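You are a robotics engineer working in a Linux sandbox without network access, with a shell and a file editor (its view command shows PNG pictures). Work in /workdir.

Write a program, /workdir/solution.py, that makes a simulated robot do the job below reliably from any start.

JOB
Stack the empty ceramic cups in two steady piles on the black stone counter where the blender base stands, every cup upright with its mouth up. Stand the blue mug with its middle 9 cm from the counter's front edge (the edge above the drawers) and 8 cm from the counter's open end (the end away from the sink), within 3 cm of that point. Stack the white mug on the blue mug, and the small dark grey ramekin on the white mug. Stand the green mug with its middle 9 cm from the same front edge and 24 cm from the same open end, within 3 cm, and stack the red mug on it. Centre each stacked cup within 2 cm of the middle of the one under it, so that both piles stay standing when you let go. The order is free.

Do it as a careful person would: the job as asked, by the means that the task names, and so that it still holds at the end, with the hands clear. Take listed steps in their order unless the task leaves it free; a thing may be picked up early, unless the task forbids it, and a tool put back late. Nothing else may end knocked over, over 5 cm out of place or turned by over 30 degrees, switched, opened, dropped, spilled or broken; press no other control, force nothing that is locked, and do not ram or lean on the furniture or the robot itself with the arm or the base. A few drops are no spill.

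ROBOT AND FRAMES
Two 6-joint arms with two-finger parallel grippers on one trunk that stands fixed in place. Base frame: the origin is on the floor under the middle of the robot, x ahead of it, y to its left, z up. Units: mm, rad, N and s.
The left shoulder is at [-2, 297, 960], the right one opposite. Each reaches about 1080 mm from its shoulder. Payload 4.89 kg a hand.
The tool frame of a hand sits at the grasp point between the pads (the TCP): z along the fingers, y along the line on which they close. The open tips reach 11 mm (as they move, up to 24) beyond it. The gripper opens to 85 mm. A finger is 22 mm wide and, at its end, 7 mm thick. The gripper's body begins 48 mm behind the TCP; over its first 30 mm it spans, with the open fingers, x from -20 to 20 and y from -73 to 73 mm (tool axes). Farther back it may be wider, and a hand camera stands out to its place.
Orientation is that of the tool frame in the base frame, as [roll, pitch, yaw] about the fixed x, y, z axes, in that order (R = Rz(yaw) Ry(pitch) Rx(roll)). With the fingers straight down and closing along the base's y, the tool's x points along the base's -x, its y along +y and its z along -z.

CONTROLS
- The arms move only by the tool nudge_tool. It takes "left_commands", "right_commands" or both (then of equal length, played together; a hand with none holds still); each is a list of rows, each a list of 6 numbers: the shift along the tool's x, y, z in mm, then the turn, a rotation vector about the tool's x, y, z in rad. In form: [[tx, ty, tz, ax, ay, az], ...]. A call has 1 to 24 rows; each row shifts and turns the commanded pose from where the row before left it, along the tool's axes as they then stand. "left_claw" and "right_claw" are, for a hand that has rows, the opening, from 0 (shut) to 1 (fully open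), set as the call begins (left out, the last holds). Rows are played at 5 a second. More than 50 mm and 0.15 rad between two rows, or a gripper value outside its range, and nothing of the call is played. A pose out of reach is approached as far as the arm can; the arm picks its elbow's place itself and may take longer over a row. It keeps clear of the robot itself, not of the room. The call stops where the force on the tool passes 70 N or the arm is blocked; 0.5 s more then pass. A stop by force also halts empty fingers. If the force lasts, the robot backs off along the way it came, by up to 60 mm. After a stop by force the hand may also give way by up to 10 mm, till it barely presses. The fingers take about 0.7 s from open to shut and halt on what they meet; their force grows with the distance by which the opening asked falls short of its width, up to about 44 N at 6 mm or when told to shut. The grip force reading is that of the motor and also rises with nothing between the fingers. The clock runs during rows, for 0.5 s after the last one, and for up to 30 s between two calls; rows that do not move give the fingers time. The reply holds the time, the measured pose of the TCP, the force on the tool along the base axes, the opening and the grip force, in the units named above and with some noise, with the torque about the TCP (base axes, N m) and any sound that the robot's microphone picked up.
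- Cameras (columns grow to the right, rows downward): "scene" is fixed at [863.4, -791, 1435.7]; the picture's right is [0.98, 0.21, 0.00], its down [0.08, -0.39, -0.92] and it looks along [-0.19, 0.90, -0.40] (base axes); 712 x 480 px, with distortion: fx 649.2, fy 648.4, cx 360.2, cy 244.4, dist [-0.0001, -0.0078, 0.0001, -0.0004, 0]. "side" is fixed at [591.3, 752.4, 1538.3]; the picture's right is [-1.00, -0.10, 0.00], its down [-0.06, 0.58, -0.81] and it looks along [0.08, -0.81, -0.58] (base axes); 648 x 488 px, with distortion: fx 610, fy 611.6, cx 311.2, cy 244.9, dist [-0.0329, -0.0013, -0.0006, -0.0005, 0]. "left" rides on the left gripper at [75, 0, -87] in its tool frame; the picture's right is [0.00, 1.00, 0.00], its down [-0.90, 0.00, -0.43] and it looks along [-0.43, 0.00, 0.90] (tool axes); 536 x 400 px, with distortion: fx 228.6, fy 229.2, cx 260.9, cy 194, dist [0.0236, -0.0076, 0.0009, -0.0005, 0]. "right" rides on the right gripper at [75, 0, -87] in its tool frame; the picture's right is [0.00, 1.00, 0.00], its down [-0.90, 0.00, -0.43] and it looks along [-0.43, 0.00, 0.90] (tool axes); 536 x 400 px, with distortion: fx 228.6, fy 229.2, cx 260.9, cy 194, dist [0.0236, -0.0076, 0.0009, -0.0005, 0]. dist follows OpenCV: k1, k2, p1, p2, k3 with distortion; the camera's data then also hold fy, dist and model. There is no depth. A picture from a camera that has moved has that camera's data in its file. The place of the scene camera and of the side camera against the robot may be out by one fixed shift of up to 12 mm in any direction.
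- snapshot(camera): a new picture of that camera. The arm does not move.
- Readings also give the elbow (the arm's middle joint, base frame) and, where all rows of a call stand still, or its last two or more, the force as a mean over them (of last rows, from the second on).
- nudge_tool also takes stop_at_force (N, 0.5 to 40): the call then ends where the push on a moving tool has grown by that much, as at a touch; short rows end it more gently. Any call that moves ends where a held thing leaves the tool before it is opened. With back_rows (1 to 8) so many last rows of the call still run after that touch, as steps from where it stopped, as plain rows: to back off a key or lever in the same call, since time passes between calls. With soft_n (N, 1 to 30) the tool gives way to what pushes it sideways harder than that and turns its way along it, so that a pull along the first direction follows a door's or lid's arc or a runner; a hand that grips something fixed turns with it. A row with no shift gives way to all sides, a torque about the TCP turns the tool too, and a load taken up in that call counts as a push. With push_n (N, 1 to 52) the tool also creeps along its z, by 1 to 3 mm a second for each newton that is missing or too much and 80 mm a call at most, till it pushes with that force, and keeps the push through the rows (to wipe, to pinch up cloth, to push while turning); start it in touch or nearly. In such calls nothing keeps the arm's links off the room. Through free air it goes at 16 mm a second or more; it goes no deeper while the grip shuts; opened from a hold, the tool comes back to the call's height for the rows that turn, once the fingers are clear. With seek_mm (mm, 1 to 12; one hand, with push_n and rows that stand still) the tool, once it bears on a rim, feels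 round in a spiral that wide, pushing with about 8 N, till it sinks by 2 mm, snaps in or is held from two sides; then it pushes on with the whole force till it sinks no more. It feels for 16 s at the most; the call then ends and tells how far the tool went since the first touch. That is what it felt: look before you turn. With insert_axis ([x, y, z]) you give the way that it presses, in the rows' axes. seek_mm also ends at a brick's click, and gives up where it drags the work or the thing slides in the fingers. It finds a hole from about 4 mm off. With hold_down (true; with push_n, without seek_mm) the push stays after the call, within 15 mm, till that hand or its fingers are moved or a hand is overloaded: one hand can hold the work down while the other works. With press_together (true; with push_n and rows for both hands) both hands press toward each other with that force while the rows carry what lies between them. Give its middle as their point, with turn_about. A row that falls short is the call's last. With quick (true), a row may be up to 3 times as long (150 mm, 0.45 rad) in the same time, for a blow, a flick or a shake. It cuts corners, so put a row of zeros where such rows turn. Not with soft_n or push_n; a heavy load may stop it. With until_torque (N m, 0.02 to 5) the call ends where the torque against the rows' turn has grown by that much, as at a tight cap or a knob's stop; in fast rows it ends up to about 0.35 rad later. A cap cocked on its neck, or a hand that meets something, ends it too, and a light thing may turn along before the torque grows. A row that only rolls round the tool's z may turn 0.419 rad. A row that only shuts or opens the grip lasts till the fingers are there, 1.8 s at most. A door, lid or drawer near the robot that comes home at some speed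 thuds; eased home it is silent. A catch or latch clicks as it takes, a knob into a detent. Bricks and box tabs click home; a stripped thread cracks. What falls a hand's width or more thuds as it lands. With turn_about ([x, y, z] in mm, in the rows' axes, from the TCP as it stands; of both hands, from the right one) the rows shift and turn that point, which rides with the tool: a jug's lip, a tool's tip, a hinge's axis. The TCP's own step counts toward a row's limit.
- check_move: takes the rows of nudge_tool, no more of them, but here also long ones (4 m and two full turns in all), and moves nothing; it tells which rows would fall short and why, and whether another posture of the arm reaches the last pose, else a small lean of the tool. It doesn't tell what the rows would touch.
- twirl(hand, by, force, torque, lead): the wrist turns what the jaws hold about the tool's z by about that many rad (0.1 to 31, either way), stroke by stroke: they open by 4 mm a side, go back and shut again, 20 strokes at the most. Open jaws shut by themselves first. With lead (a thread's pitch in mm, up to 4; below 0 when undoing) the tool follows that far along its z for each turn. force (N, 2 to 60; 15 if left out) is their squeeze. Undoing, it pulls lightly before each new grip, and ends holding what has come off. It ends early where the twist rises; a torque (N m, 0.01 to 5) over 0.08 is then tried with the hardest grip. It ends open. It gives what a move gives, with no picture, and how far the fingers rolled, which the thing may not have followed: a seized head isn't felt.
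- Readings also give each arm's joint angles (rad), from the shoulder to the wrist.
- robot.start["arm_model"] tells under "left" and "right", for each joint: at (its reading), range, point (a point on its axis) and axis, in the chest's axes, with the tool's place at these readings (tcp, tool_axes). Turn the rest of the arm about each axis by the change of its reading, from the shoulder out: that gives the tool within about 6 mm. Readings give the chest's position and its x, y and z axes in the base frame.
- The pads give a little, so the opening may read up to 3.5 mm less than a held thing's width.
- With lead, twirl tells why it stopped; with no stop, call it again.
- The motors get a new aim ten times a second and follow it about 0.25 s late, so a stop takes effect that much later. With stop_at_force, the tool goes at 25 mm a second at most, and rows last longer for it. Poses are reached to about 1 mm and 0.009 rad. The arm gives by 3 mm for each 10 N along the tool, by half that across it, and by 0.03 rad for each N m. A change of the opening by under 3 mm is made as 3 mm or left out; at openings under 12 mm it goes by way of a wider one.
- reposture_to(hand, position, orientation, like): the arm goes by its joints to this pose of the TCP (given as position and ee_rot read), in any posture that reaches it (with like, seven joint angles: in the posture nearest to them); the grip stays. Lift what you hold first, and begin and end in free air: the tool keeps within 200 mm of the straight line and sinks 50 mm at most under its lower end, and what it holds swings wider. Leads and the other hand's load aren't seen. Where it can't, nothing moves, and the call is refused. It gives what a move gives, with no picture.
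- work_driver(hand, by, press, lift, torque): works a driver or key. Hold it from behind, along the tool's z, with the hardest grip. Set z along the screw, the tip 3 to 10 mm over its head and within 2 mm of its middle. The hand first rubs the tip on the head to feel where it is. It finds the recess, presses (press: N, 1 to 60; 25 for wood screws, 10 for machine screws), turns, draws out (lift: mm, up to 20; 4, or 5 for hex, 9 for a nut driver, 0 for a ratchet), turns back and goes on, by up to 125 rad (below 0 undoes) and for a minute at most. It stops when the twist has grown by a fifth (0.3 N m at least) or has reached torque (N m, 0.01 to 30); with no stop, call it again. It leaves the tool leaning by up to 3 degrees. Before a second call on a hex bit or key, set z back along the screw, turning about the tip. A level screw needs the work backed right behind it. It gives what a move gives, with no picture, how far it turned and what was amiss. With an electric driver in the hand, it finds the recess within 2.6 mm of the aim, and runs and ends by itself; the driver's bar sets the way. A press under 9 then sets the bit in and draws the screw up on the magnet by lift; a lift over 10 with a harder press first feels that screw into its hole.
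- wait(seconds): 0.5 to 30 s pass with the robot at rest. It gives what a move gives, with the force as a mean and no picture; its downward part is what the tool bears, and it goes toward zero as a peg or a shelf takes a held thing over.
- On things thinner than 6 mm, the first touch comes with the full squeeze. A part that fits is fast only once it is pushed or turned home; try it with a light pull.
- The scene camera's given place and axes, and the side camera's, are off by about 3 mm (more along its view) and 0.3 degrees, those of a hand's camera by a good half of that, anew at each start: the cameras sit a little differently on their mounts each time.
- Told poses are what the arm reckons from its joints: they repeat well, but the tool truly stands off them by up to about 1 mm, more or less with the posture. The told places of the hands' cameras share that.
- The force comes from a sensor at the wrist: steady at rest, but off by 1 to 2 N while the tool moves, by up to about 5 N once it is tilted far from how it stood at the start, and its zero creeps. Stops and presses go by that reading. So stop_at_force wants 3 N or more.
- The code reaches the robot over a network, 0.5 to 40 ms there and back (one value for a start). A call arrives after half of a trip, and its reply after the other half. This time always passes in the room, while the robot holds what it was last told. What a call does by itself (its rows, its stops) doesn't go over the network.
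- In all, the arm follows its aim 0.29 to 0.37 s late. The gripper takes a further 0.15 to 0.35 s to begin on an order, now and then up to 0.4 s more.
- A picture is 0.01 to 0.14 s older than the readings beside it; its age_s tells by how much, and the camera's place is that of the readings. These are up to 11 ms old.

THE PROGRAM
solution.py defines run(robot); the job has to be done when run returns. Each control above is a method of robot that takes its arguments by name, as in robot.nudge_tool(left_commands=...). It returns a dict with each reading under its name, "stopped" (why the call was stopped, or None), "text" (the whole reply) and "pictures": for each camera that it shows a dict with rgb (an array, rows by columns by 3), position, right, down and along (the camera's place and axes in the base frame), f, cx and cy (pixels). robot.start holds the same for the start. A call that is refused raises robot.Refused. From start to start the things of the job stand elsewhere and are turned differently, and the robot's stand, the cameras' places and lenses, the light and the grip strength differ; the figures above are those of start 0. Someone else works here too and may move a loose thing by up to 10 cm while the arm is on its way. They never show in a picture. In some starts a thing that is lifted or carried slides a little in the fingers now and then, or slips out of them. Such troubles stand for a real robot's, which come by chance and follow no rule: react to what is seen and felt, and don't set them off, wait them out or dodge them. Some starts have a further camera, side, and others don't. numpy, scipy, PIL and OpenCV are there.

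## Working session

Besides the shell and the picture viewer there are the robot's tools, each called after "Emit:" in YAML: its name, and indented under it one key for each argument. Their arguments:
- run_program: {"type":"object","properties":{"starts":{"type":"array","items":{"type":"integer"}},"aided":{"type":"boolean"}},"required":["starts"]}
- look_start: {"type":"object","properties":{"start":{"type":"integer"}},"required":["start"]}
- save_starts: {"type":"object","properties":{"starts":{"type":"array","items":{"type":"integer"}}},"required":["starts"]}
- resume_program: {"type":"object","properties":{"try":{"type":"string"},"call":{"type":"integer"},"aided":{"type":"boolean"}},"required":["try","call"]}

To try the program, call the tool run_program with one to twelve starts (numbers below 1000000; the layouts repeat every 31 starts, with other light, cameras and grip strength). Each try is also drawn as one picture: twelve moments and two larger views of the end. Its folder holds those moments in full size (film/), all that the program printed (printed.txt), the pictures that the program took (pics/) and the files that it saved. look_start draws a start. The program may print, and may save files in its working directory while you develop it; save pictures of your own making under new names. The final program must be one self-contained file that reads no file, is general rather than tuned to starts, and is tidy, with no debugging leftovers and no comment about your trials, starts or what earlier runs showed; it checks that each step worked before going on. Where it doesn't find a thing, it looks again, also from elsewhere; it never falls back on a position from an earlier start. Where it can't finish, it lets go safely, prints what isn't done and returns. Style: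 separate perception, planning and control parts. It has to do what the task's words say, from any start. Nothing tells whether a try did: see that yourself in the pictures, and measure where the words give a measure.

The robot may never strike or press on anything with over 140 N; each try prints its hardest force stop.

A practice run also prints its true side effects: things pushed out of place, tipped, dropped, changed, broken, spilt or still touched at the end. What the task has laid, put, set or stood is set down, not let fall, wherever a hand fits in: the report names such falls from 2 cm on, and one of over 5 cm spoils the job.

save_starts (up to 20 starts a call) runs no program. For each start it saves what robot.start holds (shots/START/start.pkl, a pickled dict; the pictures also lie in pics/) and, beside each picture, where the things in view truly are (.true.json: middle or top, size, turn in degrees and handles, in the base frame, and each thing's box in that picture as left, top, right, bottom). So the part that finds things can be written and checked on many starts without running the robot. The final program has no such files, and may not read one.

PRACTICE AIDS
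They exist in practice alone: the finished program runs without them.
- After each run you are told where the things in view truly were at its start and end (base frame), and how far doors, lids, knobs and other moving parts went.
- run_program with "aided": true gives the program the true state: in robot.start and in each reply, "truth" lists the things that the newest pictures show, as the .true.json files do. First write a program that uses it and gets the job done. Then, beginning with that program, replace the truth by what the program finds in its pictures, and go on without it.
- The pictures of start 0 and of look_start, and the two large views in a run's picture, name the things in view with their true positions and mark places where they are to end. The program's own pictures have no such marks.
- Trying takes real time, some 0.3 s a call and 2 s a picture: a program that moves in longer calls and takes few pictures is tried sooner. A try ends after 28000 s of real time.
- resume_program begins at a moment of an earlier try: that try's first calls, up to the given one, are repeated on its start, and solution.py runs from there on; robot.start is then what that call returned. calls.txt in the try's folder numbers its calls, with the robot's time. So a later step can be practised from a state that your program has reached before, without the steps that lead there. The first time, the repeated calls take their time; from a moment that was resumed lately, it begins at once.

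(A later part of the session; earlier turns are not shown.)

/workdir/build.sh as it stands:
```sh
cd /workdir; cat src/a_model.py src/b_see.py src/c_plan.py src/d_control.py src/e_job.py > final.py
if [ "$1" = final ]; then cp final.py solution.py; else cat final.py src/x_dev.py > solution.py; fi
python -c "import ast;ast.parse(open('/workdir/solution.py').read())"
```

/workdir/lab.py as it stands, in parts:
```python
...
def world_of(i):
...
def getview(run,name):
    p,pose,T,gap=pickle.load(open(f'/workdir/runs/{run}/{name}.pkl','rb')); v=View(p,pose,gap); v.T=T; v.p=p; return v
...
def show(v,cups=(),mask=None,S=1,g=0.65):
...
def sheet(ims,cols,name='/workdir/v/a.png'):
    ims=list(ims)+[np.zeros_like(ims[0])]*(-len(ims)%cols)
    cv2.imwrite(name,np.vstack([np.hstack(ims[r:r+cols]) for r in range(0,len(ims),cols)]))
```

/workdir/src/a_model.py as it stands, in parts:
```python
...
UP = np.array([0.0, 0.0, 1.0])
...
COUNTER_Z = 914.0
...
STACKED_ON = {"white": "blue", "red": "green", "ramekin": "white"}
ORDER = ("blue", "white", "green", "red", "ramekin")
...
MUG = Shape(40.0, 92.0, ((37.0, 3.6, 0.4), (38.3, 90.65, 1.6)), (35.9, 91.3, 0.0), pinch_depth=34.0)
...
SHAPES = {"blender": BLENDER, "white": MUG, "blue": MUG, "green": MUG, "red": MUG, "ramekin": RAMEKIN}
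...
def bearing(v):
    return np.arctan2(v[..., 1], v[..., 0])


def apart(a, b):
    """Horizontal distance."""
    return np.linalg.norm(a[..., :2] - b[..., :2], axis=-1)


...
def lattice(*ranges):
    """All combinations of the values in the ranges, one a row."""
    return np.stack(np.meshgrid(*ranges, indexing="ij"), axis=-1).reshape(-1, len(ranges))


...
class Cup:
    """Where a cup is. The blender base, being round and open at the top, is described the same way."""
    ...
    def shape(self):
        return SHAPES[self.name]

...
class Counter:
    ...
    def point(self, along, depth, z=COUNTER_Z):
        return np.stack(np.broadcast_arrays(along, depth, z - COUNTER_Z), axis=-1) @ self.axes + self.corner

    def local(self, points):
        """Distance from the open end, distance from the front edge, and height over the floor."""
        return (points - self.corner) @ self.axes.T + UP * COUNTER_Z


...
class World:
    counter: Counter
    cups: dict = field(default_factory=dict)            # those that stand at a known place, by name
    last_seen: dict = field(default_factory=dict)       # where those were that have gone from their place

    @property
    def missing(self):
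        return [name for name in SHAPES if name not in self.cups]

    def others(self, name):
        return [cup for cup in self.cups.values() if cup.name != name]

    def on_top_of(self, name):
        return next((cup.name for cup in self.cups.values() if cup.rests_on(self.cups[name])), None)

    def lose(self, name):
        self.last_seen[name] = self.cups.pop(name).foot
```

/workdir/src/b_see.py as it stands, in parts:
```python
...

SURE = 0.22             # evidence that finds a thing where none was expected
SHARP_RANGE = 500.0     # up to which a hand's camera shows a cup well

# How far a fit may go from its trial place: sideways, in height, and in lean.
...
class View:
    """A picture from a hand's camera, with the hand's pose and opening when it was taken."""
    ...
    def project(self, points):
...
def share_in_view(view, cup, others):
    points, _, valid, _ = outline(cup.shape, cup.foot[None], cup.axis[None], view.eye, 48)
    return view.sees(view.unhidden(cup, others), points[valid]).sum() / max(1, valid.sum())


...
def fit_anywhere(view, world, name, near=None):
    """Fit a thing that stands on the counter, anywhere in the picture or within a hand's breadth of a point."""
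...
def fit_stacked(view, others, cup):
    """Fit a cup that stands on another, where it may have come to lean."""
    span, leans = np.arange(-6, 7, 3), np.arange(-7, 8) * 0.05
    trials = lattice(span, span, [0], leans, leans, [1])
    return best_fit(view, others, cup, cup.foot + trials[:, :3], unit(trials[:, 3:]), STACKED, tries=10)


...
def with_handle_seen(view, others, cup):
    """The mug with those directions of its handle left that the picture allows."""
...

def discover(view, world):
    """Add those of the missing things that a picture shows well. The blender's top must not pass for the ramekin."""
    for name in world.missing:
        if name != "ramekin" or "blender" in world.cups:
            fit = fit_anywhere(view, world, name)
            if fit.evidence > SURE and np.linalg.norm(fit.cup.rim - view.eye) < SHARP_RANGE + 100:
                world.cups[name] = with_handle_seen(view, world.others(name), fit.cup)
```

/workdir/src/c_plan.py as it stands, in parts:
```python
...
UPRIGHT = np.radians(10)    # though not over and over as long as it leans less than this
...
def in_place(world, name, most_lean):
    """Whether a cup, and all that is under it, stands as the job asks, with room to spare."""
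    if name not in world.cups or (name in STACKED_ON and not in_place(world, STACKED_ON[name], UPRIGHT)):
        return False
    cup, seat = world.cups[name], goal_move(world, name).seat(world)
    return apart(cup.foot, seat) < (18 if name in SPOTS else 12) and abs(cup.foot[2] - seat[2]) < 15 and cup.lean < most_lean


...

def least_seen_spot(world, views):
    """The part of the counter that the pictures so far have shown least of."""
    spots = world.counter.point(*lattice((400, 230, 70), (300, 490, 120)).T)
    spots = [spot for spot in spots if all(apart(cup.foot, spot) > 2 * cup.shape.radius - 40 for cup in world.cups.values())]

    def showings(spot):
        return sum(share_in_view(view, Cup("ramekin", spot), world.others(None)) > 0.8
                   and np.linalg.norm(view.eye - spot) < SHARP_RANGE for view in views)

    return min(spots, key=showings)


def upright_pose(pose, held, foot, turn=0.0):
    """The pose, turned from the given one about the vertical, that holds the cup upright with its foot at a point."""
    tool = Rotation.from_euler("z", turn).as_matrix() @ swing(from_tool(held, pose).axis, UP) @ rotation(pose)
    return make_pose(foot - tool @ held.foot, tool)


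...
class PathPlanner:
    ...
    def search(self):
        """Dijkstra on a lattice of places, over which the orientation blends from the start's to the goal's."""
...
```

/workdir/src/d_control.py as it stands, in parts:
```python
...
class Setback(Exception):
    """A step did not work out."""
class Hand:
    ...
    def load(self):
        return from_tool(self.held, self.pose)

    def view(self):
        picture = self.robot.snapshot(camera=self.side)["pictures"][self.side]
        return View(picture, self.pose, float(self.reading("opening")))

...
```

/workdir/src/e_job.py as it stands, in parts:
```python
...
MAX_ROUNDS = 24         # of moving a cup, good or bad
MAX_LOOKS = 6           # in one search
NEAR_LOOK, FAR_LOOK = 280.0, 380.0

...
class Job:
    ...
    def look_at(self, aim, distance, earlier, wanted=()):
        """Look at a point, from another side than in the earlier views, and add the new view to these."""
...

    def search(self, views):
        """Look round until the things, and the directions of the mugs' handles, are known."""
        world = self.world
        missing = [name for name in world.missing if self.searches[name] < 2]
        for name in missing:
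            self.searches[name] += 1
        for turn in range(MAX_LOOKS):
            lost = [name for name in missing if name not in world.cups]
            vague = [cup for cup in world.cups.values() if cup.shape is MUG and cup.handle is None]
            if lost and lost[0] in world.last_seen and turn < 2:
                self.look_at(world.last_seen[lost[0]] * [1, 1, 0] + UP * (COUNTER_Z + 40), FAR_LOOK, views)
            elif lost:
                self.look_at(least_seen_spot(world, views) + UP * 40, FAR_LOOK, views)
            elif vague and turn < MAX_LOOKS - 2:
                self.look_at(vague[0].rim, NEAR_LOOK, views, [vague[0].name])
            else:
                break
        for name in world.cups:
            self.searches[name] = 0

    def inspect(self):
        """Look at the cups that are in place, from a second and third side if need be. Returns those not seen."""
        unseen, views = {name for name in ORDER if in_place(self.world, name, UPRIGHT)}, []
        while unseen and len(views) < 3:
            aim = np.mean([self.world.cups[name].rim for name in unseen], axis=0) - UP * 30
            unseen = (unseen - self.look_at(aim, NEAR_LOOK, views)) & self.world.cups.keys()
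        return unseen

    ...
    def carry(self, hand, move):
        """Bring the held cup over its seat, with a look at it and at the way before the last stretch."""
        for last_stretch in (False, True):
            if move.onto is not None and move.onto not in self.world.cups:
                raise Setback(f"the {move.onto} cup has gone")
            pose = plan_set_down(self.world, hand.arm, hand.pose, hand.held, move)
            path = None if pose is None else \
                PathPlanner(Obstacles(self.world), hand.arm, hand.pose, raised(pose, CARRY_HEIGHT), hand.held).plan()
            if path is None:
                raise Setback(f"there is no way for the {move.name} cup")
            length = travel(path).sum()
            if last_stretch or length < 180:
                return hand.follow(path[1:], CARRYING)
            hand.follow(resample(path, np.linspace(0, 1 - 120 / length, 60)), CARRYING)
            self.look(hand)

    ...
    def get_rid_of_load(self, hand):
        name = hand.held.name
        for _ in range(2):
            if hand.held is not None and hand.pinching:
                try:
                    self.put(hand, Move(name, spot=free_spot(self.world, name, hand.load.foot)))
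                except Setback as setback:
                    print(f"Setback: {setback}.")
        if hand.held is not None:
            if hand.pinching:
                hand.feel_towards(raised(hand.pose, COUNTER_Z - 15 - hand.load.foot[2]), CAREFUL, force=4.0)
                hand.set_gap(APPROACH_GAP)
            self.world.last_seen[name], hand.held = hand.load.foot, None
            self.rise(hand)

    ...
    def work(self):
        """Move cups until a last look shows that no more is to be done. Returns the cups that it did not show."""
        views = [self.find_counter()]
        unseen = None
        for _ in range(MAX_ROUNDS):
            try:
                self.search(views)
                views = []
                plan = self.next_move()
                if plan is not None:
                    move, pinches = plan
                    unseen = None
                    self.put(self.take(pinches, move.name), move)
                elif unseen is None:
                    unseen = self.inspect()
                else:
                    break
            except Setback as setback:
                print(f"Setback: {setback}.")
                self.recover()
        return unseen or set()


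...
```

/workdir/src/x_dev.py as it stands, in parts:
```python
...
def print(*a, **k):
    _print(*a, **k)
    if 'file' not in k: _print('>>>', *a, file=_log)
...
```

```bash
cd /workdir && cat lab.py && sed -n '/def warmth/,/def corner_contrast/p' src/b_see.py && cat t3.py && tail -45 runs/006_start0/log.txt | cut -c1-170
```

```text
import sys,time,os
exec(''.join(open(f'/workdir/src/{n}.py').read() for n in ['a_model','b_see','c_plan']))
from dev import *
np.set_printoptions(precision=2,suppress=True,linewidth=200)
def world_of(i):
    T=truth(i); c=corner(i)+UP*914; W=World(Counter(c,U))
    mugs=[t for t in T if t['name']=='mug']
    for n,uv in dict(white=(407,120),blue=(332,276),red=(347,445),green=(501,366)).items():
        t=min(mugs,key=lambda t:np.linalg.norm(W.counter.local(np.array(t['centre'],float))[:2]-uv))
        W.cups[n]=Cup(n,np.r_[axis_of(t),914],handles=level(np.radians(t['yaw']-60))[None])
    t=[t for t in T if t['name']=='ramekin'][0]; W.cups['ramekin']=Cup('ramekin',np.r_[axis_of(t),914])
    W.cups['blender']=Cup('blender',W.counter.point(119.6,289.4))
    return W
def getview(run,name):
    p,pose,T,gap=pickle.load(open(f'/workdir/runs/{run}/{name}.pkl','rb')); v=View(p,pose,gap); v.T=T; v.p=p; return v
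def true_near(v,foot,kind):
    T=[t for t in v.T if t['name']==kind]
    f=lambda t:np.r_[axis_of(t),t['centre'][2]-t['size'][2]/2]
    t=min(T,key=lambda t:np.linalg.norm(f(t)-foot)); return f(t),t
def show(v,cups=(),mask=None,S=1,g=0.65):
    im=gam(np.clip(v.image,0,255)[:,:,::-1],g).copy()
    m=v.clear if mask is None else mask
    im[m==0]=im[m==0]*0.7+np.array([60,0,60])
    im=cv2.resize(im,None,fx=S,fy=S,interpolation=cv2.INTER_CUBIC)
    for c in cups:
        if c is None: continue
        P,N,ok,_=outline(c.shape,c.foot[None],c.axis[None],v.eye,60)
        for q in (v.project(P[ok])+.5)*S-.5: cv2.circle(im,(int(round(q[0])),int(round(q[1]))),1 if S>1 else 0,(0,255,255),-1)
        if c.handle is not None:
            q=v.project(np.array([c.rim-8*c.axis+r*c.handle for r in (40,70)]))*S; cv2.line(im,tuple(q[0].astype(int)),tuple(q[1].astype(int)),(255,255,0),1)
    return im
def sheet(ims,cols,name='/workdir/v/a.png'):
    ims=list(ims)+[np.zeros_like(ims[0])]*(-len(ims)%cols)
    cv2.imwrite(name,np.vstack([np.hstack(ims[r:r+cols]) for r in range(0,len(ims),cols)]))
    def warmth(self):
        """High on wood and low on the stone, its specks included."""
        red, green, _ = np.moveaxis(self.image, 2, 0)
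        return cv2.medianBlur(np.log(np.maximum(2 * red - green, 0) + 8), 5)

    @cached_property
    def tints(self):
        """For each thing, how well each pixel's colour suits it, from 0 to 1. The stone sets the white balance."""
        logs = np.log(self.image + 6)
        light = logs.mean(axis=2)
        stone, middling = np.percentile(light[self.clear > 0], [25, 50])
        hue = logs - light[..., None]
        hue -= 0.7 * np.median(hue[(self.clear > 0) & (light <= middling)], axis=0)
        red, green, blue = np.moveaxis(cv2.GaussianBlur(hue, (0, 0), 0.8), 2, 0)
        plain = 1 - ramp(np.ptp([red, green, blue], axis=0), 0.25, 0.45)
        light -= stone
        return {"red": ramp(red - green - 0.8 * np.abs(green - blue), 0.25, 0.55),
                "green": ramp(green - np.maximum(red, blue), 0.08, 0.22),
                "blue": ramp(np.minimum(blue - red, 2.5 * (blue - green)), 0.15, 0.4),
                "white": plain * ramp(light, 0.5, 1.0),
                "ramekin": 1 - ramp(light, 0.9, 1.4),
                "blender": 1 - ramp(light, 0.6, 1.1)}


def corner_contrast(views, trials, margin):
exec(open('lab.py').read())
R={n:([],[]) for n in SHAPES}
for i in range(1,9):
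  W=world_of(i)
  for vn in ('first_left','first_right','edge','survey1','survey2'):
    v=getview(f'004_start{i}',vn); out=[]; t=time.time()
    for n in SHAPES:
        f=fit_anywhere(v,World(W.counter),n)
        e=apart(f.cup.foot,W.cups[n].foot)
        out.append(f'{n[:3]} {f.evidence:.2f}({f.on_edges:.1f} {f.in_view:.1f} {f.glaze:.1f}) {e:3.0f}'+('!' if e>12 and f.evidence>.2 else ' '))
        R[n][int(e>12)].append(f.evidence)
    print(i,f'{vn[-7:]:7}','|'.join(out),round(time.time()-t,1))
for n in R: print(n,np.sort(R[n][0]),'\n  false',np.sort(R[n][1])[-6:])
      in_place blue    0.27 (0.82 0.47 0.98) ok [ 76.2  87.1 914.3] lean 0.3 h1
      in_place white   0.33 (0.83 0.57 0.99) ok [  75.7   87.1 1007. ] lean 0.6 h1
      in_place red     0.12 (0.76 0.29 0.70) ok [ 240.    86.2 1004.8] lean 0.5 h1
      in_place white   0.33 (0.83 0.57 0.99) ok [  75.7   87.1 1007. ] lean 0.6 h1
   offset [3.66, -3.1, 19.99] lean 1.1
   steered [0.2, -0.09, 21.43]
  view 52 left t=270.1 at [  45.6  113.9 1155.8] [ 1.7 19.8 -4.1] open 6.8 F [ 0.7 -0.2 -1.2]
      held     ramekin 0.26 (0.70 0.57 0.99) ok [  75.7   88.1 1119.7] lean 0.8 h0 moved [-0.6  0.2  1.1]
      in_place blender 0.09 (0.58 0.27 0.93) ok [117.4 286.7 913.1] lean 0.1 h0
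      in_place blue    0.19 (0.79 0.36 0.98) ok [ 76.3  86.9 914.3] lean 0.2 h1
      in_place white   0.31 (0.81 0.55 0.99) ok [  75.7   87.  1006.8] lean 0.5 h1
      in_place red     0.13 (0.76 0.33 0.70) ok [ 241.2   86.  1004.2] lean 0.5 h1
      in_place white   0.31 (0.81 0.55 0.99) ok [  75.7   87.  1006.8] lean 0.5 h1
   offset [1.28, 0.21, 20.84] lean 0.8
   steered [0.26, -0.24, 5.19]
   stopped: stopped in row 9 (left hand): the force on the tool changed by as much as was asked; the commanded pose now lies on the row's line, as far along as th [  44.8
  view 53 left t=275.8 at [  44.8  112.9 1134.5] [ 1.9 19.4 -4.6] open 6.8 F [0.7 0.  0.8]
      held     ramekin 0.29 (0.75 0.58 0.99) ok [  74.4   86.1 1099.4] lean 0.6 h0 moved [ 0.7 -0.2 -1. ]
      in_place blue    0.21 (0.81 0.37 0.99) ok [ 76.2  86.9 915. ] lean 0.2 h1
      in_place white   0.23 (0.92 0.35 0.99) ok [  75.6   87.  1007.2] lean 0.5 h1
      in_place red     0.24 (0.82 0.43 0.87) ok [ 241.5   86.2 1004.3] lean 0.5 h1
      in_place white   0.23 (0.92 0.35 0.99) ok [  75.6   87.  1007.2] lean 0.5 h1
   offset [-1.1, -0.45, 0.23] lean 0.6
rise 
  view 54 left t=281.6 at [  44.5  113.4 1209.5] [ 1.9 19.4 -4.6] open 50.0 F [ 0.6 -0.3 -0.1]
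      stacked  ramekin 0.51 (0.76 1.00 0.99) ok [  75.2   86.7 1098.4] lean 0.9 h0
      in_place blender 0.26 (0.66 0.62 0.91) ok [116.7 284.7 913.2] lean 0.1 h0
      in_place blue    0.20 (0.83 0.35 0.98) ok [ 76.   86.9 914.3] lean 0.2 h1
      in_place white   0.20 (0.90 0.30 0.99) ok [  75.2   86.7 1008.6] lean 0.5 h1
      in_place red     0.44 (0.80 0.81 0.98) ok [ 235.4   85.5 1006.8] lean 0.5 h1
PUT ramekin [  75.2   86.7 1098.4] lean 0.9
search 
inspect 
rest left 
  view 55 right t=291.6 at [ 130.9   46.8 1217.5] [30.  14.8 -0.1] open 85.2 F [-0.4 -0.3 -0.2]
      in_place blender 0.35 (0.75 0.70 0.94) ok [119.4 288.8 910.6] lean 0.1 h0
      in_place blue    0.21 (0.82 0.37 0.97) ok [ 81.8  88.8 913.5] lean 0.2 h1
      in_place white   0.26 (1.00 0.34 0.98) ok [  81.6   88.  1003.6] lean 0.5 h1
      in_place green   0.27 (1.00 0.36 0.99) ok [241.5  87.9 913.9] lean 0.2 h1
      in_place red     0.67 (0.94 0.98 0.97) ok [ 241.2   87.9 1004.3] lean 0.5 h1
      in_place ramekin 0.47 (0.72 1.00 0.96) ok [  80.1   88.5 1095.2] lean 0.9 h0
search 
rest left 
rest right 
>>> Done: both piles stand.
```

```bash
cd /workdir && python - <<'EOF'
import re
def sub(path, old, new, count=1):
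    s=open(path).read()
    assert old in s, (path, old)
    open(path,'w').write(s.replace(old,new) if count==0 else s.replace(old,new,count))

sub('src/a_model.py','''    cups: dict = field(default_factory=dict)            # those that stand at a known place, by name
    last_seen: dict = field(default_factory=dict)       # where those were that have gone from their place
''','''    cups: dict = field(default_factory=dict)        # those that stand at a known place, by name
    leads: dict = field(default_factory=dict)       # where the missing ones were last seen or glimpsed
''')
sub('src/a_model.py','self.last_seen[name] = self.cups.pop(name).foot','self.leads[name] = self.cups.pop(name).foot')

sub('src/b_see.py','''SURE = 0.22             # evidence that finds a thing where none was expected
''','''SURE = 0.22             # evidence that finds a thing where none was expected
GLIMPSE = 0.1           # evidence that is worth a closer look
''')
s=open('src/b_see.py').read()
s=s[:s.index('def discover(view, world):')]+'''def discover(view, world):
    """Add those of the missing things that a picture shows well. The blender's top must not pass for the ramekin."""
    for name in world.missing:
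        if name == "ramekin" and "blender" not in world.cups:
            continue
        fits = [fit_anywhere(view, world, name)]
        if STACKED_ON.get(name) in world.cups:
            fits.append(fit_stacked(view, world.others(name), Cup(name, world.cups[STACKED_ON[name]].rim)))
        fit = max(fits, key=lambda fit: fit.evidence)
        if fit.evidence > SURE and np.linalg.norm(fit.cup.rim - view.eye) < SHARP_RANGE + 100:
            world.cups[name] = with_handle_seen(view, world.others(name), fit.cup)
        elif fit.evidence > GLIMPSE:
            world.leads[name] = fit.cup.foot


'''
open('src/b_see.py','w').write(s)

s=open('src/c_plan.py').read()
a=s.index('def least_seen_spot'); b=s.index('def upright_pose')
s=s[:a]+'''def where_to_search(world, lost, views, aims):
    """The point to look at next: where a lost thing may be, else the part of the counter that was shown least."""
    def tries(spot):
        return sum(apart(spot, aim) < 40 for aim in aims)

    def showings(spot):
        return sum(share_in_view(view, Cup("ramekin", spot), world.others(None)) > 0.8
                   and np.linalg.norm(view.eye - spot) < SHARP_RANGE for view in views)

    for name in lost:
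        if name in world.leads and tries(world.leads[name]) < 2:
            return np.r_[world.leads[name][:2], COUNTER_Z + SHAPES[name].height / 2]
    spots = [spot for spot in world.counter.point(*lattice((400, 70, 230), (300, 490, 120)).T)
             if all(apart(cup.foot, spot) > 2 * cup.shape.radius - 40 for cup in world.cups.values())]
    return min(spots, key=lambda spot: showings(spot) + tries(spot)) + UP * 40


'''+s[b:]
open('src/c_plan.py','w').write(s)

s=open('src/e_job.py').read()
a=s.index('    def search(self, views):'); b=s.index('    def inspect(self):')
s=s[:a]+'''    def search(self, views):
        """Look round until the things, and the directions of the mugs' handles, are known."""
        world, aims = self.world, []
        sought = [name for name in world.missing if self.searches[name] < MAX_SEARCHES]
        for _ in range(MAX_LOOKS):
            lost = [name for name in sought if name not in world.cups]
            if not lost:
                break
            aims.append(where_to_search(world, lost, views, aims))
            self.look_at(aims[-1], FAR_LOOK, views)
        for name in SHAPES:
            self.searches[name] = 0 if name in world.cups else self.searches[name] + 1
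        for name in 2 * ORDER:
            if name in world.cups and SHAPES[name] is MUG and world.cups[name].handle is None:
                self.look_at(world.cups[name].rim, NEAR_LOOK, views, [name])

'''+s[b:]
s=s.replace('''MAX_LOOKS = 6           # in one search
''','''MAX_SEARCHES = 2        # for one thing, in vain
MAX_LOOKS = 10          # in one search
''')
s=s.replace('self.world.last_seen[name], hand.held','self.world.leads[name], hand.held')
s=s.replace('''                self.search(views)
                views = []
''','''                self.search(views)
                views = []
                if "blender" not in self.world.cups:
                    print("The blender base is not found, so it is not safe to reach among the cups.")
                    break
''')
s=s.replace('''            if move.onto is not None and move.onto not in self.world.cups:
                raise Setback(f"the {move.onto} cup has gone")
            pose = plan_set_down''','''            if move.onto is not None and not in_place(self.world, move.onto, UPRIGHT):
                raise Setback(f"the {move.onto} cup is no longer in its place")
            pose = plan_set_down''')
open('src/e_job.py','w').write(s)
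sub('lab.py',"""    p,pose,T,gap=pickle.load(open(f'/workdir/runs/{run}/{name}.pkl','rb')); v=View(p,pose,gap); v.T=T; v.p=p; return v""",
"""    d=pickle.load(open(f'/workdir/runs/{run}/{name}.pkl','rb')); p,pose,T,gap=d[:4]; v=View(p,pose,gap); v.T=T; v.p=p
    if len(d)>4:
        w,h=d[4:]
        v.W=w and World(Counter(w['corner'],w['along']),{n:Cup(n,*c) for n,c in w['cups'].items()}); v.held=h and Cup(*h)
    return v""")
EOF
sh build.sh
cat > t10.py <<'EOF'
exec(open('lab.py').read())
ims=[]
for i in (0,1):
    v=getview(f'006_start{i}','v003'); W=getview(f'006_start{i}','v004').W; T=world_of(i)
    print(T.counter.local(W.counter.corner), np.degrees(bearing(W.counter.along)))
    im=show(v,S=2)
    for C,col in ((W.counter,(0,255,255)),(T.counter,(0,255,0))):
        for t in np.arange(0,400,20):
            for p in (C.point(t,0),C.point(0,t)):
                q=(v.project(p)+.5)*2-.5; cv2.circle(im,(int(q[0]),int(q[1])),1,col,-1)
    ims.append(im)
sheet(ims,1)
EOF
python t10.py
```

```text
[  4.74   6.08 914.  ] -45.00693119580101
[  3.12   8.88 914.  ] -44.88137637080578
```

View /workdir/v/a.png

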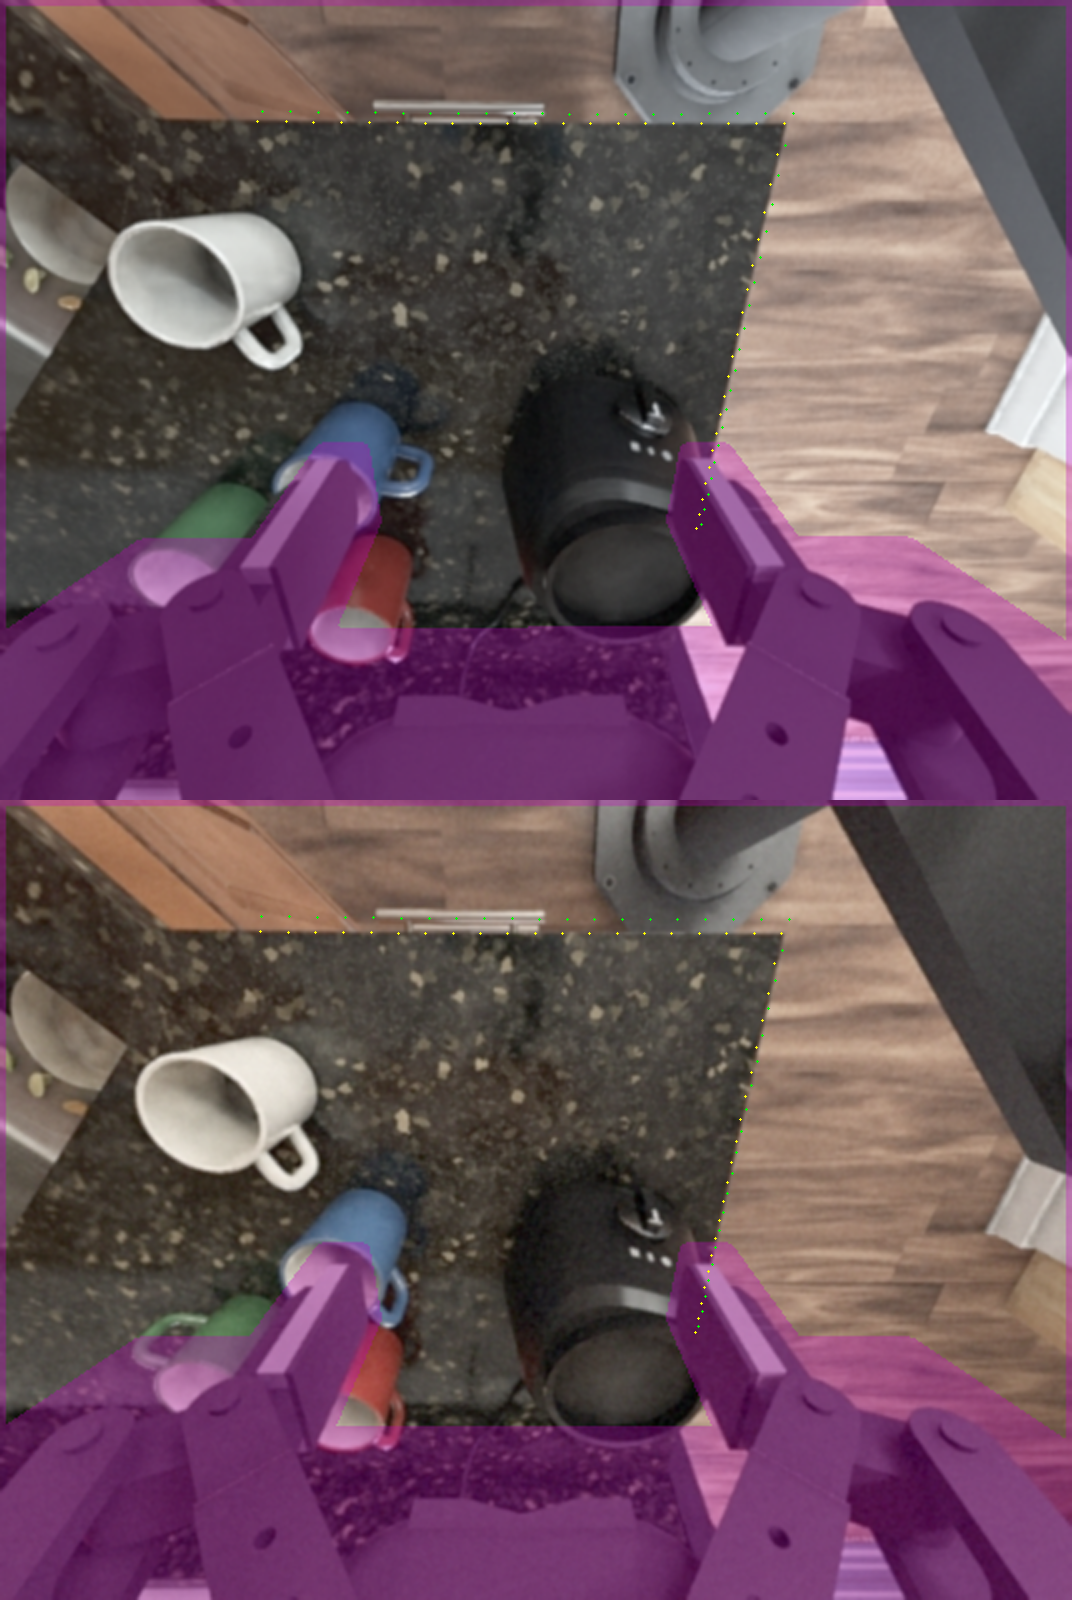

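```bash
cd /workdir && cat > t10.py <<'EOF'
exec(open('lab.py').read())
v=getview('006_start0','v003'); W=getview('006_start0','v004').W
for px in ((113,257),(15,412),(20,165)):
    r=np.r_[(np.array(px)/2-v.centre)/v.focal,1]@v.axes; print(W.counter.local(v.eye+r*(914-v.eye[2])/r[2]))
EOF
python t10.py
```

```text
[523.66  94.9  914.  ]
[671.82 238.95 914.  ]
[567.9   27.55 914.  ]
```

Emit:
run_program:
  starts: [1,2,7,8]

```text
start 1: the program ran to its end; ended at 330 s after 144 calls; force stops 0; side effects: none; picture: runs/007_start1/film.png
truly, at the start (base frame, mm): mug middle [745.0, -16.0, 960.0], turned 135.0 degrees; left counter top [686.0, 78.0, 914.0], turned -45.0 degrees; mug middle [694.0, -153.0, 960.0], turned 135.0 degrees; ramekin middle [703.0, 318.0, 932.0], turned -113.0 degrees; mug middle [915.0, -53.0, 960.0], turned -11.0 degrees; mug middle [871.0, 82.0, 960.0], turned 135.0 degrees; blender dial middle [530.0, 116.0, 977.0], turned to 0.0 degrees (shut 0.0, open 100.0); blender base middle [608.0, 156.0, 995.0], turned -63.0 degrees
truly, at the end (base frame, mm): mug middle [455.0, 56.0, 960.0], turned 130.0 degrees; left counter top [686.0, 78.0, 914.0], turned -45.0 degrees; mug middle [456.0, 55.0, 1049.0], turned 126.0 degrees; ramekin middle [444.0, 45.0, 1113.0], turned -110.0 degrees; mug middle [575.0, -60.0, 960.0], turned 103.0 degrees; mug middle [571.0, -55.0, 1049.0], turned 127.0 degrees; blender dial middle [530.0, 116.0, 977.0], turned to 0.0 degrees (shut 0.0, open 100.0)
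truly, parts that move: blender dial turns from 0 (shut) to 100 (open) degrees: 0 at the start, 0 to 0 on the way, 0 at the end; faucet spout turns from -70 (shut) to 70 (open) degrees: -42 at the start, -42 to -42 on the way, -42 at the end; corner chest top drawer slides from 0 (shut) to 420 (open) mm: 0 at the start, 0 to 0 on the way, 0 at the end; corner chest second drawer slides from 0 (shut) to 420 (open) mm: 0 at the start, 0 to 0 on the way, 0 at the end; right gym ring turns from -40 (shut) to 40 (open) degrees: 0 at the start, 0 to 0 on the way, 0 at the end
Done: both piles stand.

start 2: the program ran to its end; ended at 286 s after 136 calls; force stops 0; side effects: none; picture: runs/007_start2/film.png
truly, at the start (base frame, mm): mug middle [745.0, -16.0, 960.0], turned 135.0 degrees; left counter top [686.0, 78.0, 914.0], turned -45.0 degrees; mug middle [694.0, -153.0, 960.0], turned 135.0 degrees; ramekin middle [722.0, 331.0, 932.0], turned -175.0 degrees; mug middle [927.0, -35.0, 960.0], turned 113.0 degrees; mug middle [844.0, 82.0, 960.0], turned 135.0 degrees; blender dial middle [530.0, 116.0, 977.0], turned to 0.0 degrees (shut 0.0, open 100.0); blender base middle [608.0, 156.0, 995.0], turned -63.0 degrees
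truly, at the end (base frame, mm): mug middle [452.0, 55.0, 960.0], turned 146.0 degrees; left counter top [686.0, 78.0, 914.0], turned -45.0 degrees; mug middle [455.0, 53.0, 1049.0], turned 132.0 degrees; ramekin middle [446.0, 41.0, 1113.0], turned -177.0 degrees; mug middle [572.0, -61.0, 960.0], turned 108.0 degrees; mug middle [568.0, -56.0, 1049.0], turned 132.0 degrees; blender dial middle [530.0, 116.0, 977.0], turned to 0.0 degrees (shut 0.0, open 100.0)
truly, parts that move: blender dial turns from 0 (shut) to 100 (open) degrees: 0 at the start, 0 to 0 on the way, 0 at the end; corner chest top drawer slides from 0 (shut) to 420 (open) mm: 0 at the start, 0 to 0 on the way, 0 at the end; corner chest second drawer slides from 0 (shut) to 420 (open) mm: 0 at the start, 0 to 0 on the way, 0 at the end; right gym ring turns from -40 (shut) to 40 (open) degrees: 0 at the start, 0 to 0 on the way, 0 at the end
Setback: the blue cup has been moved.
Done: both piles stand.

start 7: the program ran to its end; ended at 409 s after 170 calls; force stops 0; side effects: none; picture: runs/007_start7/film.png
truly, at the start (base frame, mm): mug middle [797.0, 9.0, 960.0], turned 22.0 degrees; left counter top [721.0, 113.0, 914.0], turned -45.0 degrees; mug middle [702.0, -134.0, 960.0], turned 135.0 degrees; ramekin middle [759.0, 347.0, 932.0], turned 122.0 degrees; mug middle [950.0, -9.0, 960.0], turned 135.0 degrees; mug middle [914.0, 139.0, 960.0], turned 135.0 degrees; blender dial middle [566.0, 151.0, 977.0], turned to 0.0 degrees (shut 0.0, open 100.0); blender base middle [643.0, 191.0, 995.0], turned -63.0 degrees
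truly, at the end (base frame, mm): mug middle [465.0, 68.0, 960.0], turned -67.0 degrees; left counter top [721.0, 113.0, 914.0], turned -45.0 degrees; mug middle [462.0, 75.0, 1049.0], turned -97.0 degrees; ramekin middle [476.0, 75.0, 1113.0], turned 124.0 degrees; mug middle [603.0, -23.0, 960.0], turned 132.0 degrees; mug middle [580.0, -27.0, 1049.0], turned -124.0 degrees; blender dial middle [566.0, 151.0, 977.0], turned to 0.0 degrees (shut 0.0, open 100.0)
truly, parts that move: blender dial turns from 0 (shut) to 100 (open) degrees: 0 at the start, 0 to 0 on the way, 0 at the end; corner chest top drawer slides from 0 (shut) to 420 (open) mm: 0 at the start, 0 to 0 on the way, 0 at the end; faucet spout turns from -70 (shut) to 70 (open) degrees: -42 at the start, -42 to -42 on the way, -42 at the end; corner chest second drawer slides from 0 (shut) to 420 (open) mm: 0 at the start, 0 to 0 on the way, 0 at the end; right gym ring turns from -40 (shut) to 40 (open) degrees: 0 at the start, 0 to 0 on the way, 0 at the end
Setback: the white cup is not seen in the fingers.
Done: both piles stand.

start 8: the program ran to its end; ended at 285 s after 127 calls; force stops 0; side effects: none; picture: runs/007_start8/film.png
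truly, at the start (base frame, mm): mug middle [725.0, -7.0, 960.0], turned -101.0 degrees; left counter top [686.0, 78.0, 914.0], turned -45.0 degrees; mug middle [651.0, -171.0, 960.0], turned 135.0 degrees; ramekin middle [735.0, 322.0, 932.0], turned 142.0 degrees; mug middle [892.0, -68.0, 960.0], turned 1.0 degrees; mug middle [879.0, 104.0, 960.0], turned 135.0 degrees; blender dial middle [530.0, 116.0, 977.0], turned to 0.0 degrees (shut 0.0, open 100.0); blender base middle [608.0, 156.0, 995.0], turned -63.0 degrees
truly, at the end (base frame, mm): mug middle [450.0, 60.0, 960.0], turned 151.0 degrees; left counter top [686.0, 78.0, 914.0], turned -45.0 degrees; mug middle [454.0, 58.0, 1049.0], turned 133.0 degrees; ramekin middle [443.0, 47.0, 1113.0], turned 142.0 degrees; mug middle [568.0, -56.0, 960.0], turned 122.0 degrees; mug middle [566.0, -54.0, 1049.0], turned 133.0 degrees
truly, parts that move: blender dial turns from 0 (shut) to 100 (open) degrees: 0 at the start, 0 to 0 on the way, 0 at the end; faucet spout turns from -70 (shut) to 70 (open) degrees: -42 at the start, -42 to -42 on the way, -42 at the end; corner chest top drawer slides from 0 (shut) to 420 (open) mm: 0 at the start, 0 to 0 on the way, 0 at the end; corner chest second drawer slides from 0 (shut) to 420 (open) mm: 0 at the start, 0 to 0 on the way, 0 at the end; right gym ring turns from -40 (shut) to 40 (open) degrees: 0 at the start, 0 to 0 on the way, 0 at the end
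Done: both piles stand.
```

```bash
cd /workdir && cut -c1-190 runs/007_start7/log.txt | awk '/take white/{f=1} f' | grep -v "blender" | head -120
```

```text
take white Pinch(side='right', heading=np.float64(0.5235987755982988), tilt=np.float64(0.3490658503988659), flank=1)
rest left 
  view 15 right t=89.0 at [ 424.4   71.5 1072. ] [30.2 20.1 -0.2] open 50.4 F [-0.5 -0.6 -1.1]
      in_place white   0.69 (0.94 1.00 0.98) ok [392.3  74.1 913.2] lean 0.3 h2
      in_place green   0.41 (0.75 0.81 0.99) ok [477.2 339.7 914.5] lean 0.1 h1
  view 16 right t=92.1 at [ 426.7   63.6 1038.9] [29.9 19.8  0.5] open 50.4 F [-0.2  0.1  0. ]
      in_place white   0.56 (0.86 0.91 0.99) ok [392.3  74.1 913.3] lean 0.3 h2
      in_place green   0.18 (0.79 0.33 0.98) ok [477.1 340.5 914.1] lean 0.1 h1
  view 17 right t=95.7 at [427.   64.4 996.1] [29.9 20.3 -0.2] open 50.0 F [ 0.  -0.1 -0.4]
      in_place white   0.51 (0.91 0.77 0.99) ok [391.9  73.9 913.2] lean 0.5 h2
  view 18 right t=101.2 at [ 426.8   64.1 1020.1] [29.9 20.3 -0.4] open 7.9 F [-0.7  0.  -3.7]
      held     white   0.39 (0.95 0.57 0.99) ok [395.8  74.6 937.2] lean 1.6 h2 moved [-1.8 -3.2  0.1]
carry Move(name='white', onto='blue', spot=None) 
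  view 19 right t=115.2 at [ 119.4  137.5 1139.3] [157.1  20.9   0.6] open 7.9 F [ 0.9 -0.7 -4. ]
      held     white   0.07 (0.78 0.57 0.42) -- [ 128.7  104.6 1056.1] lean 0.6 h2 moved [-0.6 -0.1  1.1]
>>> Setback: the white cup is not seen in the fingers.
recover 
get_rid_of_load 
carry Move(name='white', onto=None, spot=array([763.6,  -6. , 914. ])) 
  view 20 right t=121.5 at [ 283.6  196.8 1035.4] [124.2  21.3   1. ] open 7.9 F [ 0.5 -0.2 -3.2]
      held     white   0.39 (0.93 0.57 0.87) ok [273.2 163.6 952.9] lean 0.2 h2 moved [-0.5 -0.   0.6]
      in_place ramekin 0.26 (0.58 0.78 1.00) ok [ 83.  479.8 913.7] lean 0.0 h0
seat Move(name='white', onto=None, spot=array([763.6,  -6. , 914. ])) 
  view 21 right t=125.7 at [ 359.6  258.8 1018.7] [109.2  21.1   0.9] open 7.9 F [ 0.6 -0.5 -3.8]
      held     white   0.36 (0.89 0.57 0.88) ok [341.  229.5 936. ] lean 0.3 h2 moved [-0.3  0.   0.3]
      in_place red     0.54 (0.97 0.75 0.99) ok [345.3 423.5 914.5] lean 0.2 h1
      in_place blue    0.35 (0.74 0.71 0.90) ok [ 82.1  88.6 911.8] lean 0.3 h10
   offset [0.36, -1.04, 21.96] lean 0.3
   steered [0.15, -0.14, 4.93]
   stopped: stopped in row 11 (right hand): the force on the tool changed by as much as was asked; the commanded pose now lies on the row's line, as far along as  [359.2 259.7 995.8] F [ 0.7
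  view 22 right t=131.4 at [359.2 259.7 995.8] [109.1  21.2   1.3] open 7.9 F [ 0.7 -0.4 -3. ]
      held     white   0.36 (0.90 0.58 0.78) ok [340.3 229.6 913.3] lean 0.2 h2 moved [ 0.1  0.4 -0.1]
      in_place red     0.33 (0.94 0.47 0.99) ok [345.6 422.2 914.8] lean 0.2 h1
      in_place blue    0.22 (0.61 0.62 0.89) ok [ 84.4  89.  912.2] lean 0.2 h3
   offset [-0.13, -0.49, -0.66] lean 0.2
rise 
  view 23 right t=137.2 at [ 358.5  259.  1070.2] [109.   21.2   1.5] open 50.0 F [ 1.2 -0.4 -1.4]
      in_place white   0.71 (0.96 1.00 0.82) ok [340.5 230.5 913. ] lean 0.4 h2
      in_place green   0.20 (0.76 0.40 0.99) ok [474.1 344.6 914.1] lean 0.1 h1
      in_place red     0.60 (0.96 0.84 0.99) ok [345.1 424.6 914.1] lean 0.1 h1
      in_place ramekin 0.32 (0.86 0.53 1.00) ok [ 83.1 480.3 912.2] lean 0.1 h0
      in_place blue    0.40 (0.65 1.00 0.91) ok [ 81.7  88.5 912. ] lean 0.4 h3
PUT white [340.5 230.5 913. ] lean 0.4
search 
take white Pinch(side='left', heading=np.float64(5.585053606381854), tilt=np.float64(0.20943951023931956), flank=-1)
rest right 
  view 24 left t=154.1 at [ 335.8  265.9 1071. ] [-39.8  12.2  -0.1] open 50.0 F [-0.1  1.1 -0.1]
      in_place white   0.52 (0.81 0.92 0.84) ok [340.9 232.7 917.1] lean 0.3 h2
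      in_place green   0.28 (0.84 0.47 0.86) ok [472.7 347.2 918.3] lean 0.1 h1
      in_place red     0.66 (0.94 0.96 0.99) ok [344.  426.7 917.6] lean 0.0 h1
  view 25 left t=157.3 at [ 336.9  269.5 1043.2] [-40.3  11.9   0.1] open 50.0 F [0.3 0.5 0. ]
      in_place white   0.48 (0.78 0.89 0.81) ok [340.4 233.  917.3] lean 0.2 h1
      in_place green   0.15 (0.80 0.26 0.91) ok [476.4 348.3 914. ] lean 0.1 h1
      in_place red     0.50 (0.92 0.75 1.00) ok [343.9 426.5 917.7] lean 0.1 h1
  view 26 left t=161.3 at [335.9 269.5 998.8] [-40.2  11.9   0.1] open 50.0 F [0.3 1.2 0.5]
      in_place white   0.37 (0.75 0.74 0.81) ok [340.2 233.1 917.1] lean 0.2 h1
      in_place red     0.30 (0.93 0.44 0.99) ok [343.7 426.2 917.7] lean 0.2 h1
  view 27 left t=166.8 at [ 335.6  269.3 1022.8] [-40.3  12.    0.2] open 6.8 F [ 1.   1.5 -2. ]
      held     white   0.31 (0.80 0.55 0.92) ok [339.1 237.1 940.5] lean 0.6 h1 moved [0.4 3.8 0. ]
      in_place red     0.45 (0.94 0.65 1.00) ok [343.7 426.7 917.6] lean 0.1 h1
carry Move(name='white', onto='blue', spot=None) 
  view 28 left t=175.6 at [ 150.3   91.5 1118.7] [-7.  11.7 -0.1] open 6.8 F [ 0.8  0.7 -2.9]
      held     white   0.32 (0.84 0.55 0.98) ok [ 171.6   66.2 1036.8] lean 0.3 h1 moved [-0.7 -0.3 -0. ]
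      in_place blue    0.50 (0.88 0.98 0.70) ok [ 79.1  88.  917. ] lean 0.3 h2
seat Move(name='white', onto='blue', spot=None) 
  view 29 left t=180.2 at [  52.7  107.9 1112. ] [ 8.2 12.1 -0.5] open 6.8 F [-0.3  0.8 -3.3]
      held     white   0.33 (0.84 0.55 0.99) ok [  81.2   89.3 1030.5] lean 0.5 h1 moved [-0.4 -0.3 -0. ]
      in_place blue    0.29 (0.87 0.47 0.98) ok [ 79.2  87.1 916.3] lean 0.1 h1
      in_place blue    0.29 (0.87 0.47 0.98) ok [ 79.2  87.1 916.3] lean 0.1 h1
   offset [3.1, 0.23, 22.17] lean 0.5
   steered [-0.02, 0.15, 4.79]
   stopped: stopped in row 12 (left hand): the force on the tool changed by as much as was asked; the commanded pose now lies on the row's line, as far along as t [  50.8  106.  1088.1] F [ 
  view 30 left t=186.1 at [  50.8  106.  1088.1] [ 8.1 11.6 -0.2] open 6.8 F [ 0.   1.1 -2.3]
      held     white   0.32 (0.83 0.55 0.99) ok [  78.6   87.3 1006. ] lean 0.2 h1 moved [-0.2  0.1  0.4]
      in_place blue    0.19 (0.94 0.28 0.98) ok [ 79.   87.2 916.9] lean 0.1 h1
      in_place blue    0.19 (0.94 0.28 0.98) ok [ 79.   87.2 916.9] lean 0.1 h1
   offset [-0.09, 0.48, -2.89] lean 0.2
rise 
  view 31 left t=191.8 at [  51.7  105.7 1162.9] [ 8.1 11.7  0. ] open 50.0 F [-0.9  0.7  0. ]
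      stacked  white   0.57 (0.86 0.93 0.98) ok [  78.7   87.7 1006.5] lean 1.2 h1
      in_place blue    0.13 (0.88 0.21 0.97) ok [ 79.3  87.  917. ] lean 0.1 h1
PUT white [  78.7   87.7 1006.5] lean 1.2
search 
take green Pinch(side='right', heading=np.float64(0.5235987755982988), tilt=np.float64(0.4886921905584123), flank=1)
rest left 
  view 32 right t=204.8 at [ 510.9  334.7 1073.4] [30.1 28.1 -0.3] open 50.0 F [-0.9 -0.2 -0.7]
      in_place green   0.63 (0.88 1.00 0.99) ok [477.6 344.6 913.7] lean 0.2 h1
      in_place red     0.60 (0.96 0.84 0.99) ok [348.9 424.1 913.4] lean 0.2 h1
  view 33 right t=208.1 at [ 511.2  334.2 1040.5] [29.8 28.2  0.2] open 50.0 F [-1.2  0.   0. ]
      in_place green   0.65 (0.95 0.93 0.99) ok [477.6 344.4 913.3] lean 0.3 h1
      in_place red     0.45 (0.89 0.70 0.98) ok [349.1 423.6 913. ] lean 0.3 h1
  view 34 right t=211.9 at [511.  334.5 995.1] [29.8 28.1  0.2] open 50.0 F [-0.7  0.   0.3]
      in_place green   0.44 (0.84 0.75 0.99) ok [477.7 344.3 913.4] lean 0.6 h1
      in_place red     0.19 (0.63 0.51 0.95) ok [350.1 421.6 914.3] lean 0.0 h1
  view 35 right t=217.1 at [ 511.1  334.8 1019.1] [30.  27.9 -0.2] open 8.8 F [-0.7 -0.2 -3.7]
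      held     green   0.35 (0.86 0.57 0.98) ok [480.7 345.8 937.1] lean 1.4 h1 moved [-2.2 -1.9  0.9]
      in_place red     0.36 (0.85 0.61 0.98) ok [349.  423.5 913.2] lean 0.1 h1
carry Move(name='green', onto=None, spot=array([593.9, -34.3, 914. ])) 
  view 36 right t=223.2 at [ 353.7  166.8 1018.5] [29.4 28.2  0.9] open 8.8 F [ 0.  -0.3 -3.4]
      held     green   0.35 (0.87 0.56 1.00) ok [321.3 178.7 936.8] lean 0.3 h1 moved [0.2 0.8 0.3]
      in_place ramekin 0.01 (0.29 0.35 0.99) -- [ 89.9 474.6 912.6] lean 0.1 h0
      anywhere ramekin 0.02 (0.31 0.35 0.99) -- [ 91.8 470.5 913.7] lean 0.1 h0
seat Move(name='green', onto=None, spot=array([593.9, -34.3, 914. ])) 
  view 37 right t=227.7 at [ 272.3   77.5 1017.6] [29.4 28.2  0.9] open 8.8 F [-0.4  0.  -3.3]
      held     green   0.36 (0.88 0.57 1.00) ok [240.2  89.6 936. ] lean 0.3 h1 moved [-0.2 -0.3 -0. ]
   offset [-0.12, -0.47, 21.98] lean 0.3
   steered [0.65, -0.1, 5.01]
   stopped: stopped in row 10 (right hand): the force on the tool changed by as much as was asked; the commanded pose now lies on the row's line, as far along as  [272.6  77.2 995.7] F [-1.2
  view 38 right t=233.1 at [272.6  77.2 995.7] [29.4 28.6  0.9] open 8.8 F [-1.2  0.1 -2.3]
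      held     green   0.35 (0.85 0.59 1.00) ok [240.3  89.8 913.8] lean 0.2 h1 moved [0.3 0.4 0.2]
   offset [0.08, -0.34, -0.22] lean 0.2
rise 
  view 39 right t=238.7 at [ 272.    77.4 1070.5] [29.5 28.7  0.7] open 50.0 F [-0.4 -0.1 -0.6]
      in_place green   0.67 (0.92 1.00 0.99) ok [240.7  90.  913.6] lean 0.2 h1
      in_place red     0.64 (0.89 1.00 1.00) ok [347.3 422.2 913.4] lean 0.1 h1
      in_place blue    0.15 (0.81 0.26 0.97) ok [ 84.1  84.6 914.7] lean 0.2 h1
PUT green [240.7  90.  913.6] lean 0.2
search 
take red Pinch(side='right', heading=np.float64(0.3490658503988659), tilt=np.float64(0.7330382858376184), flank=1)
rest left 
```

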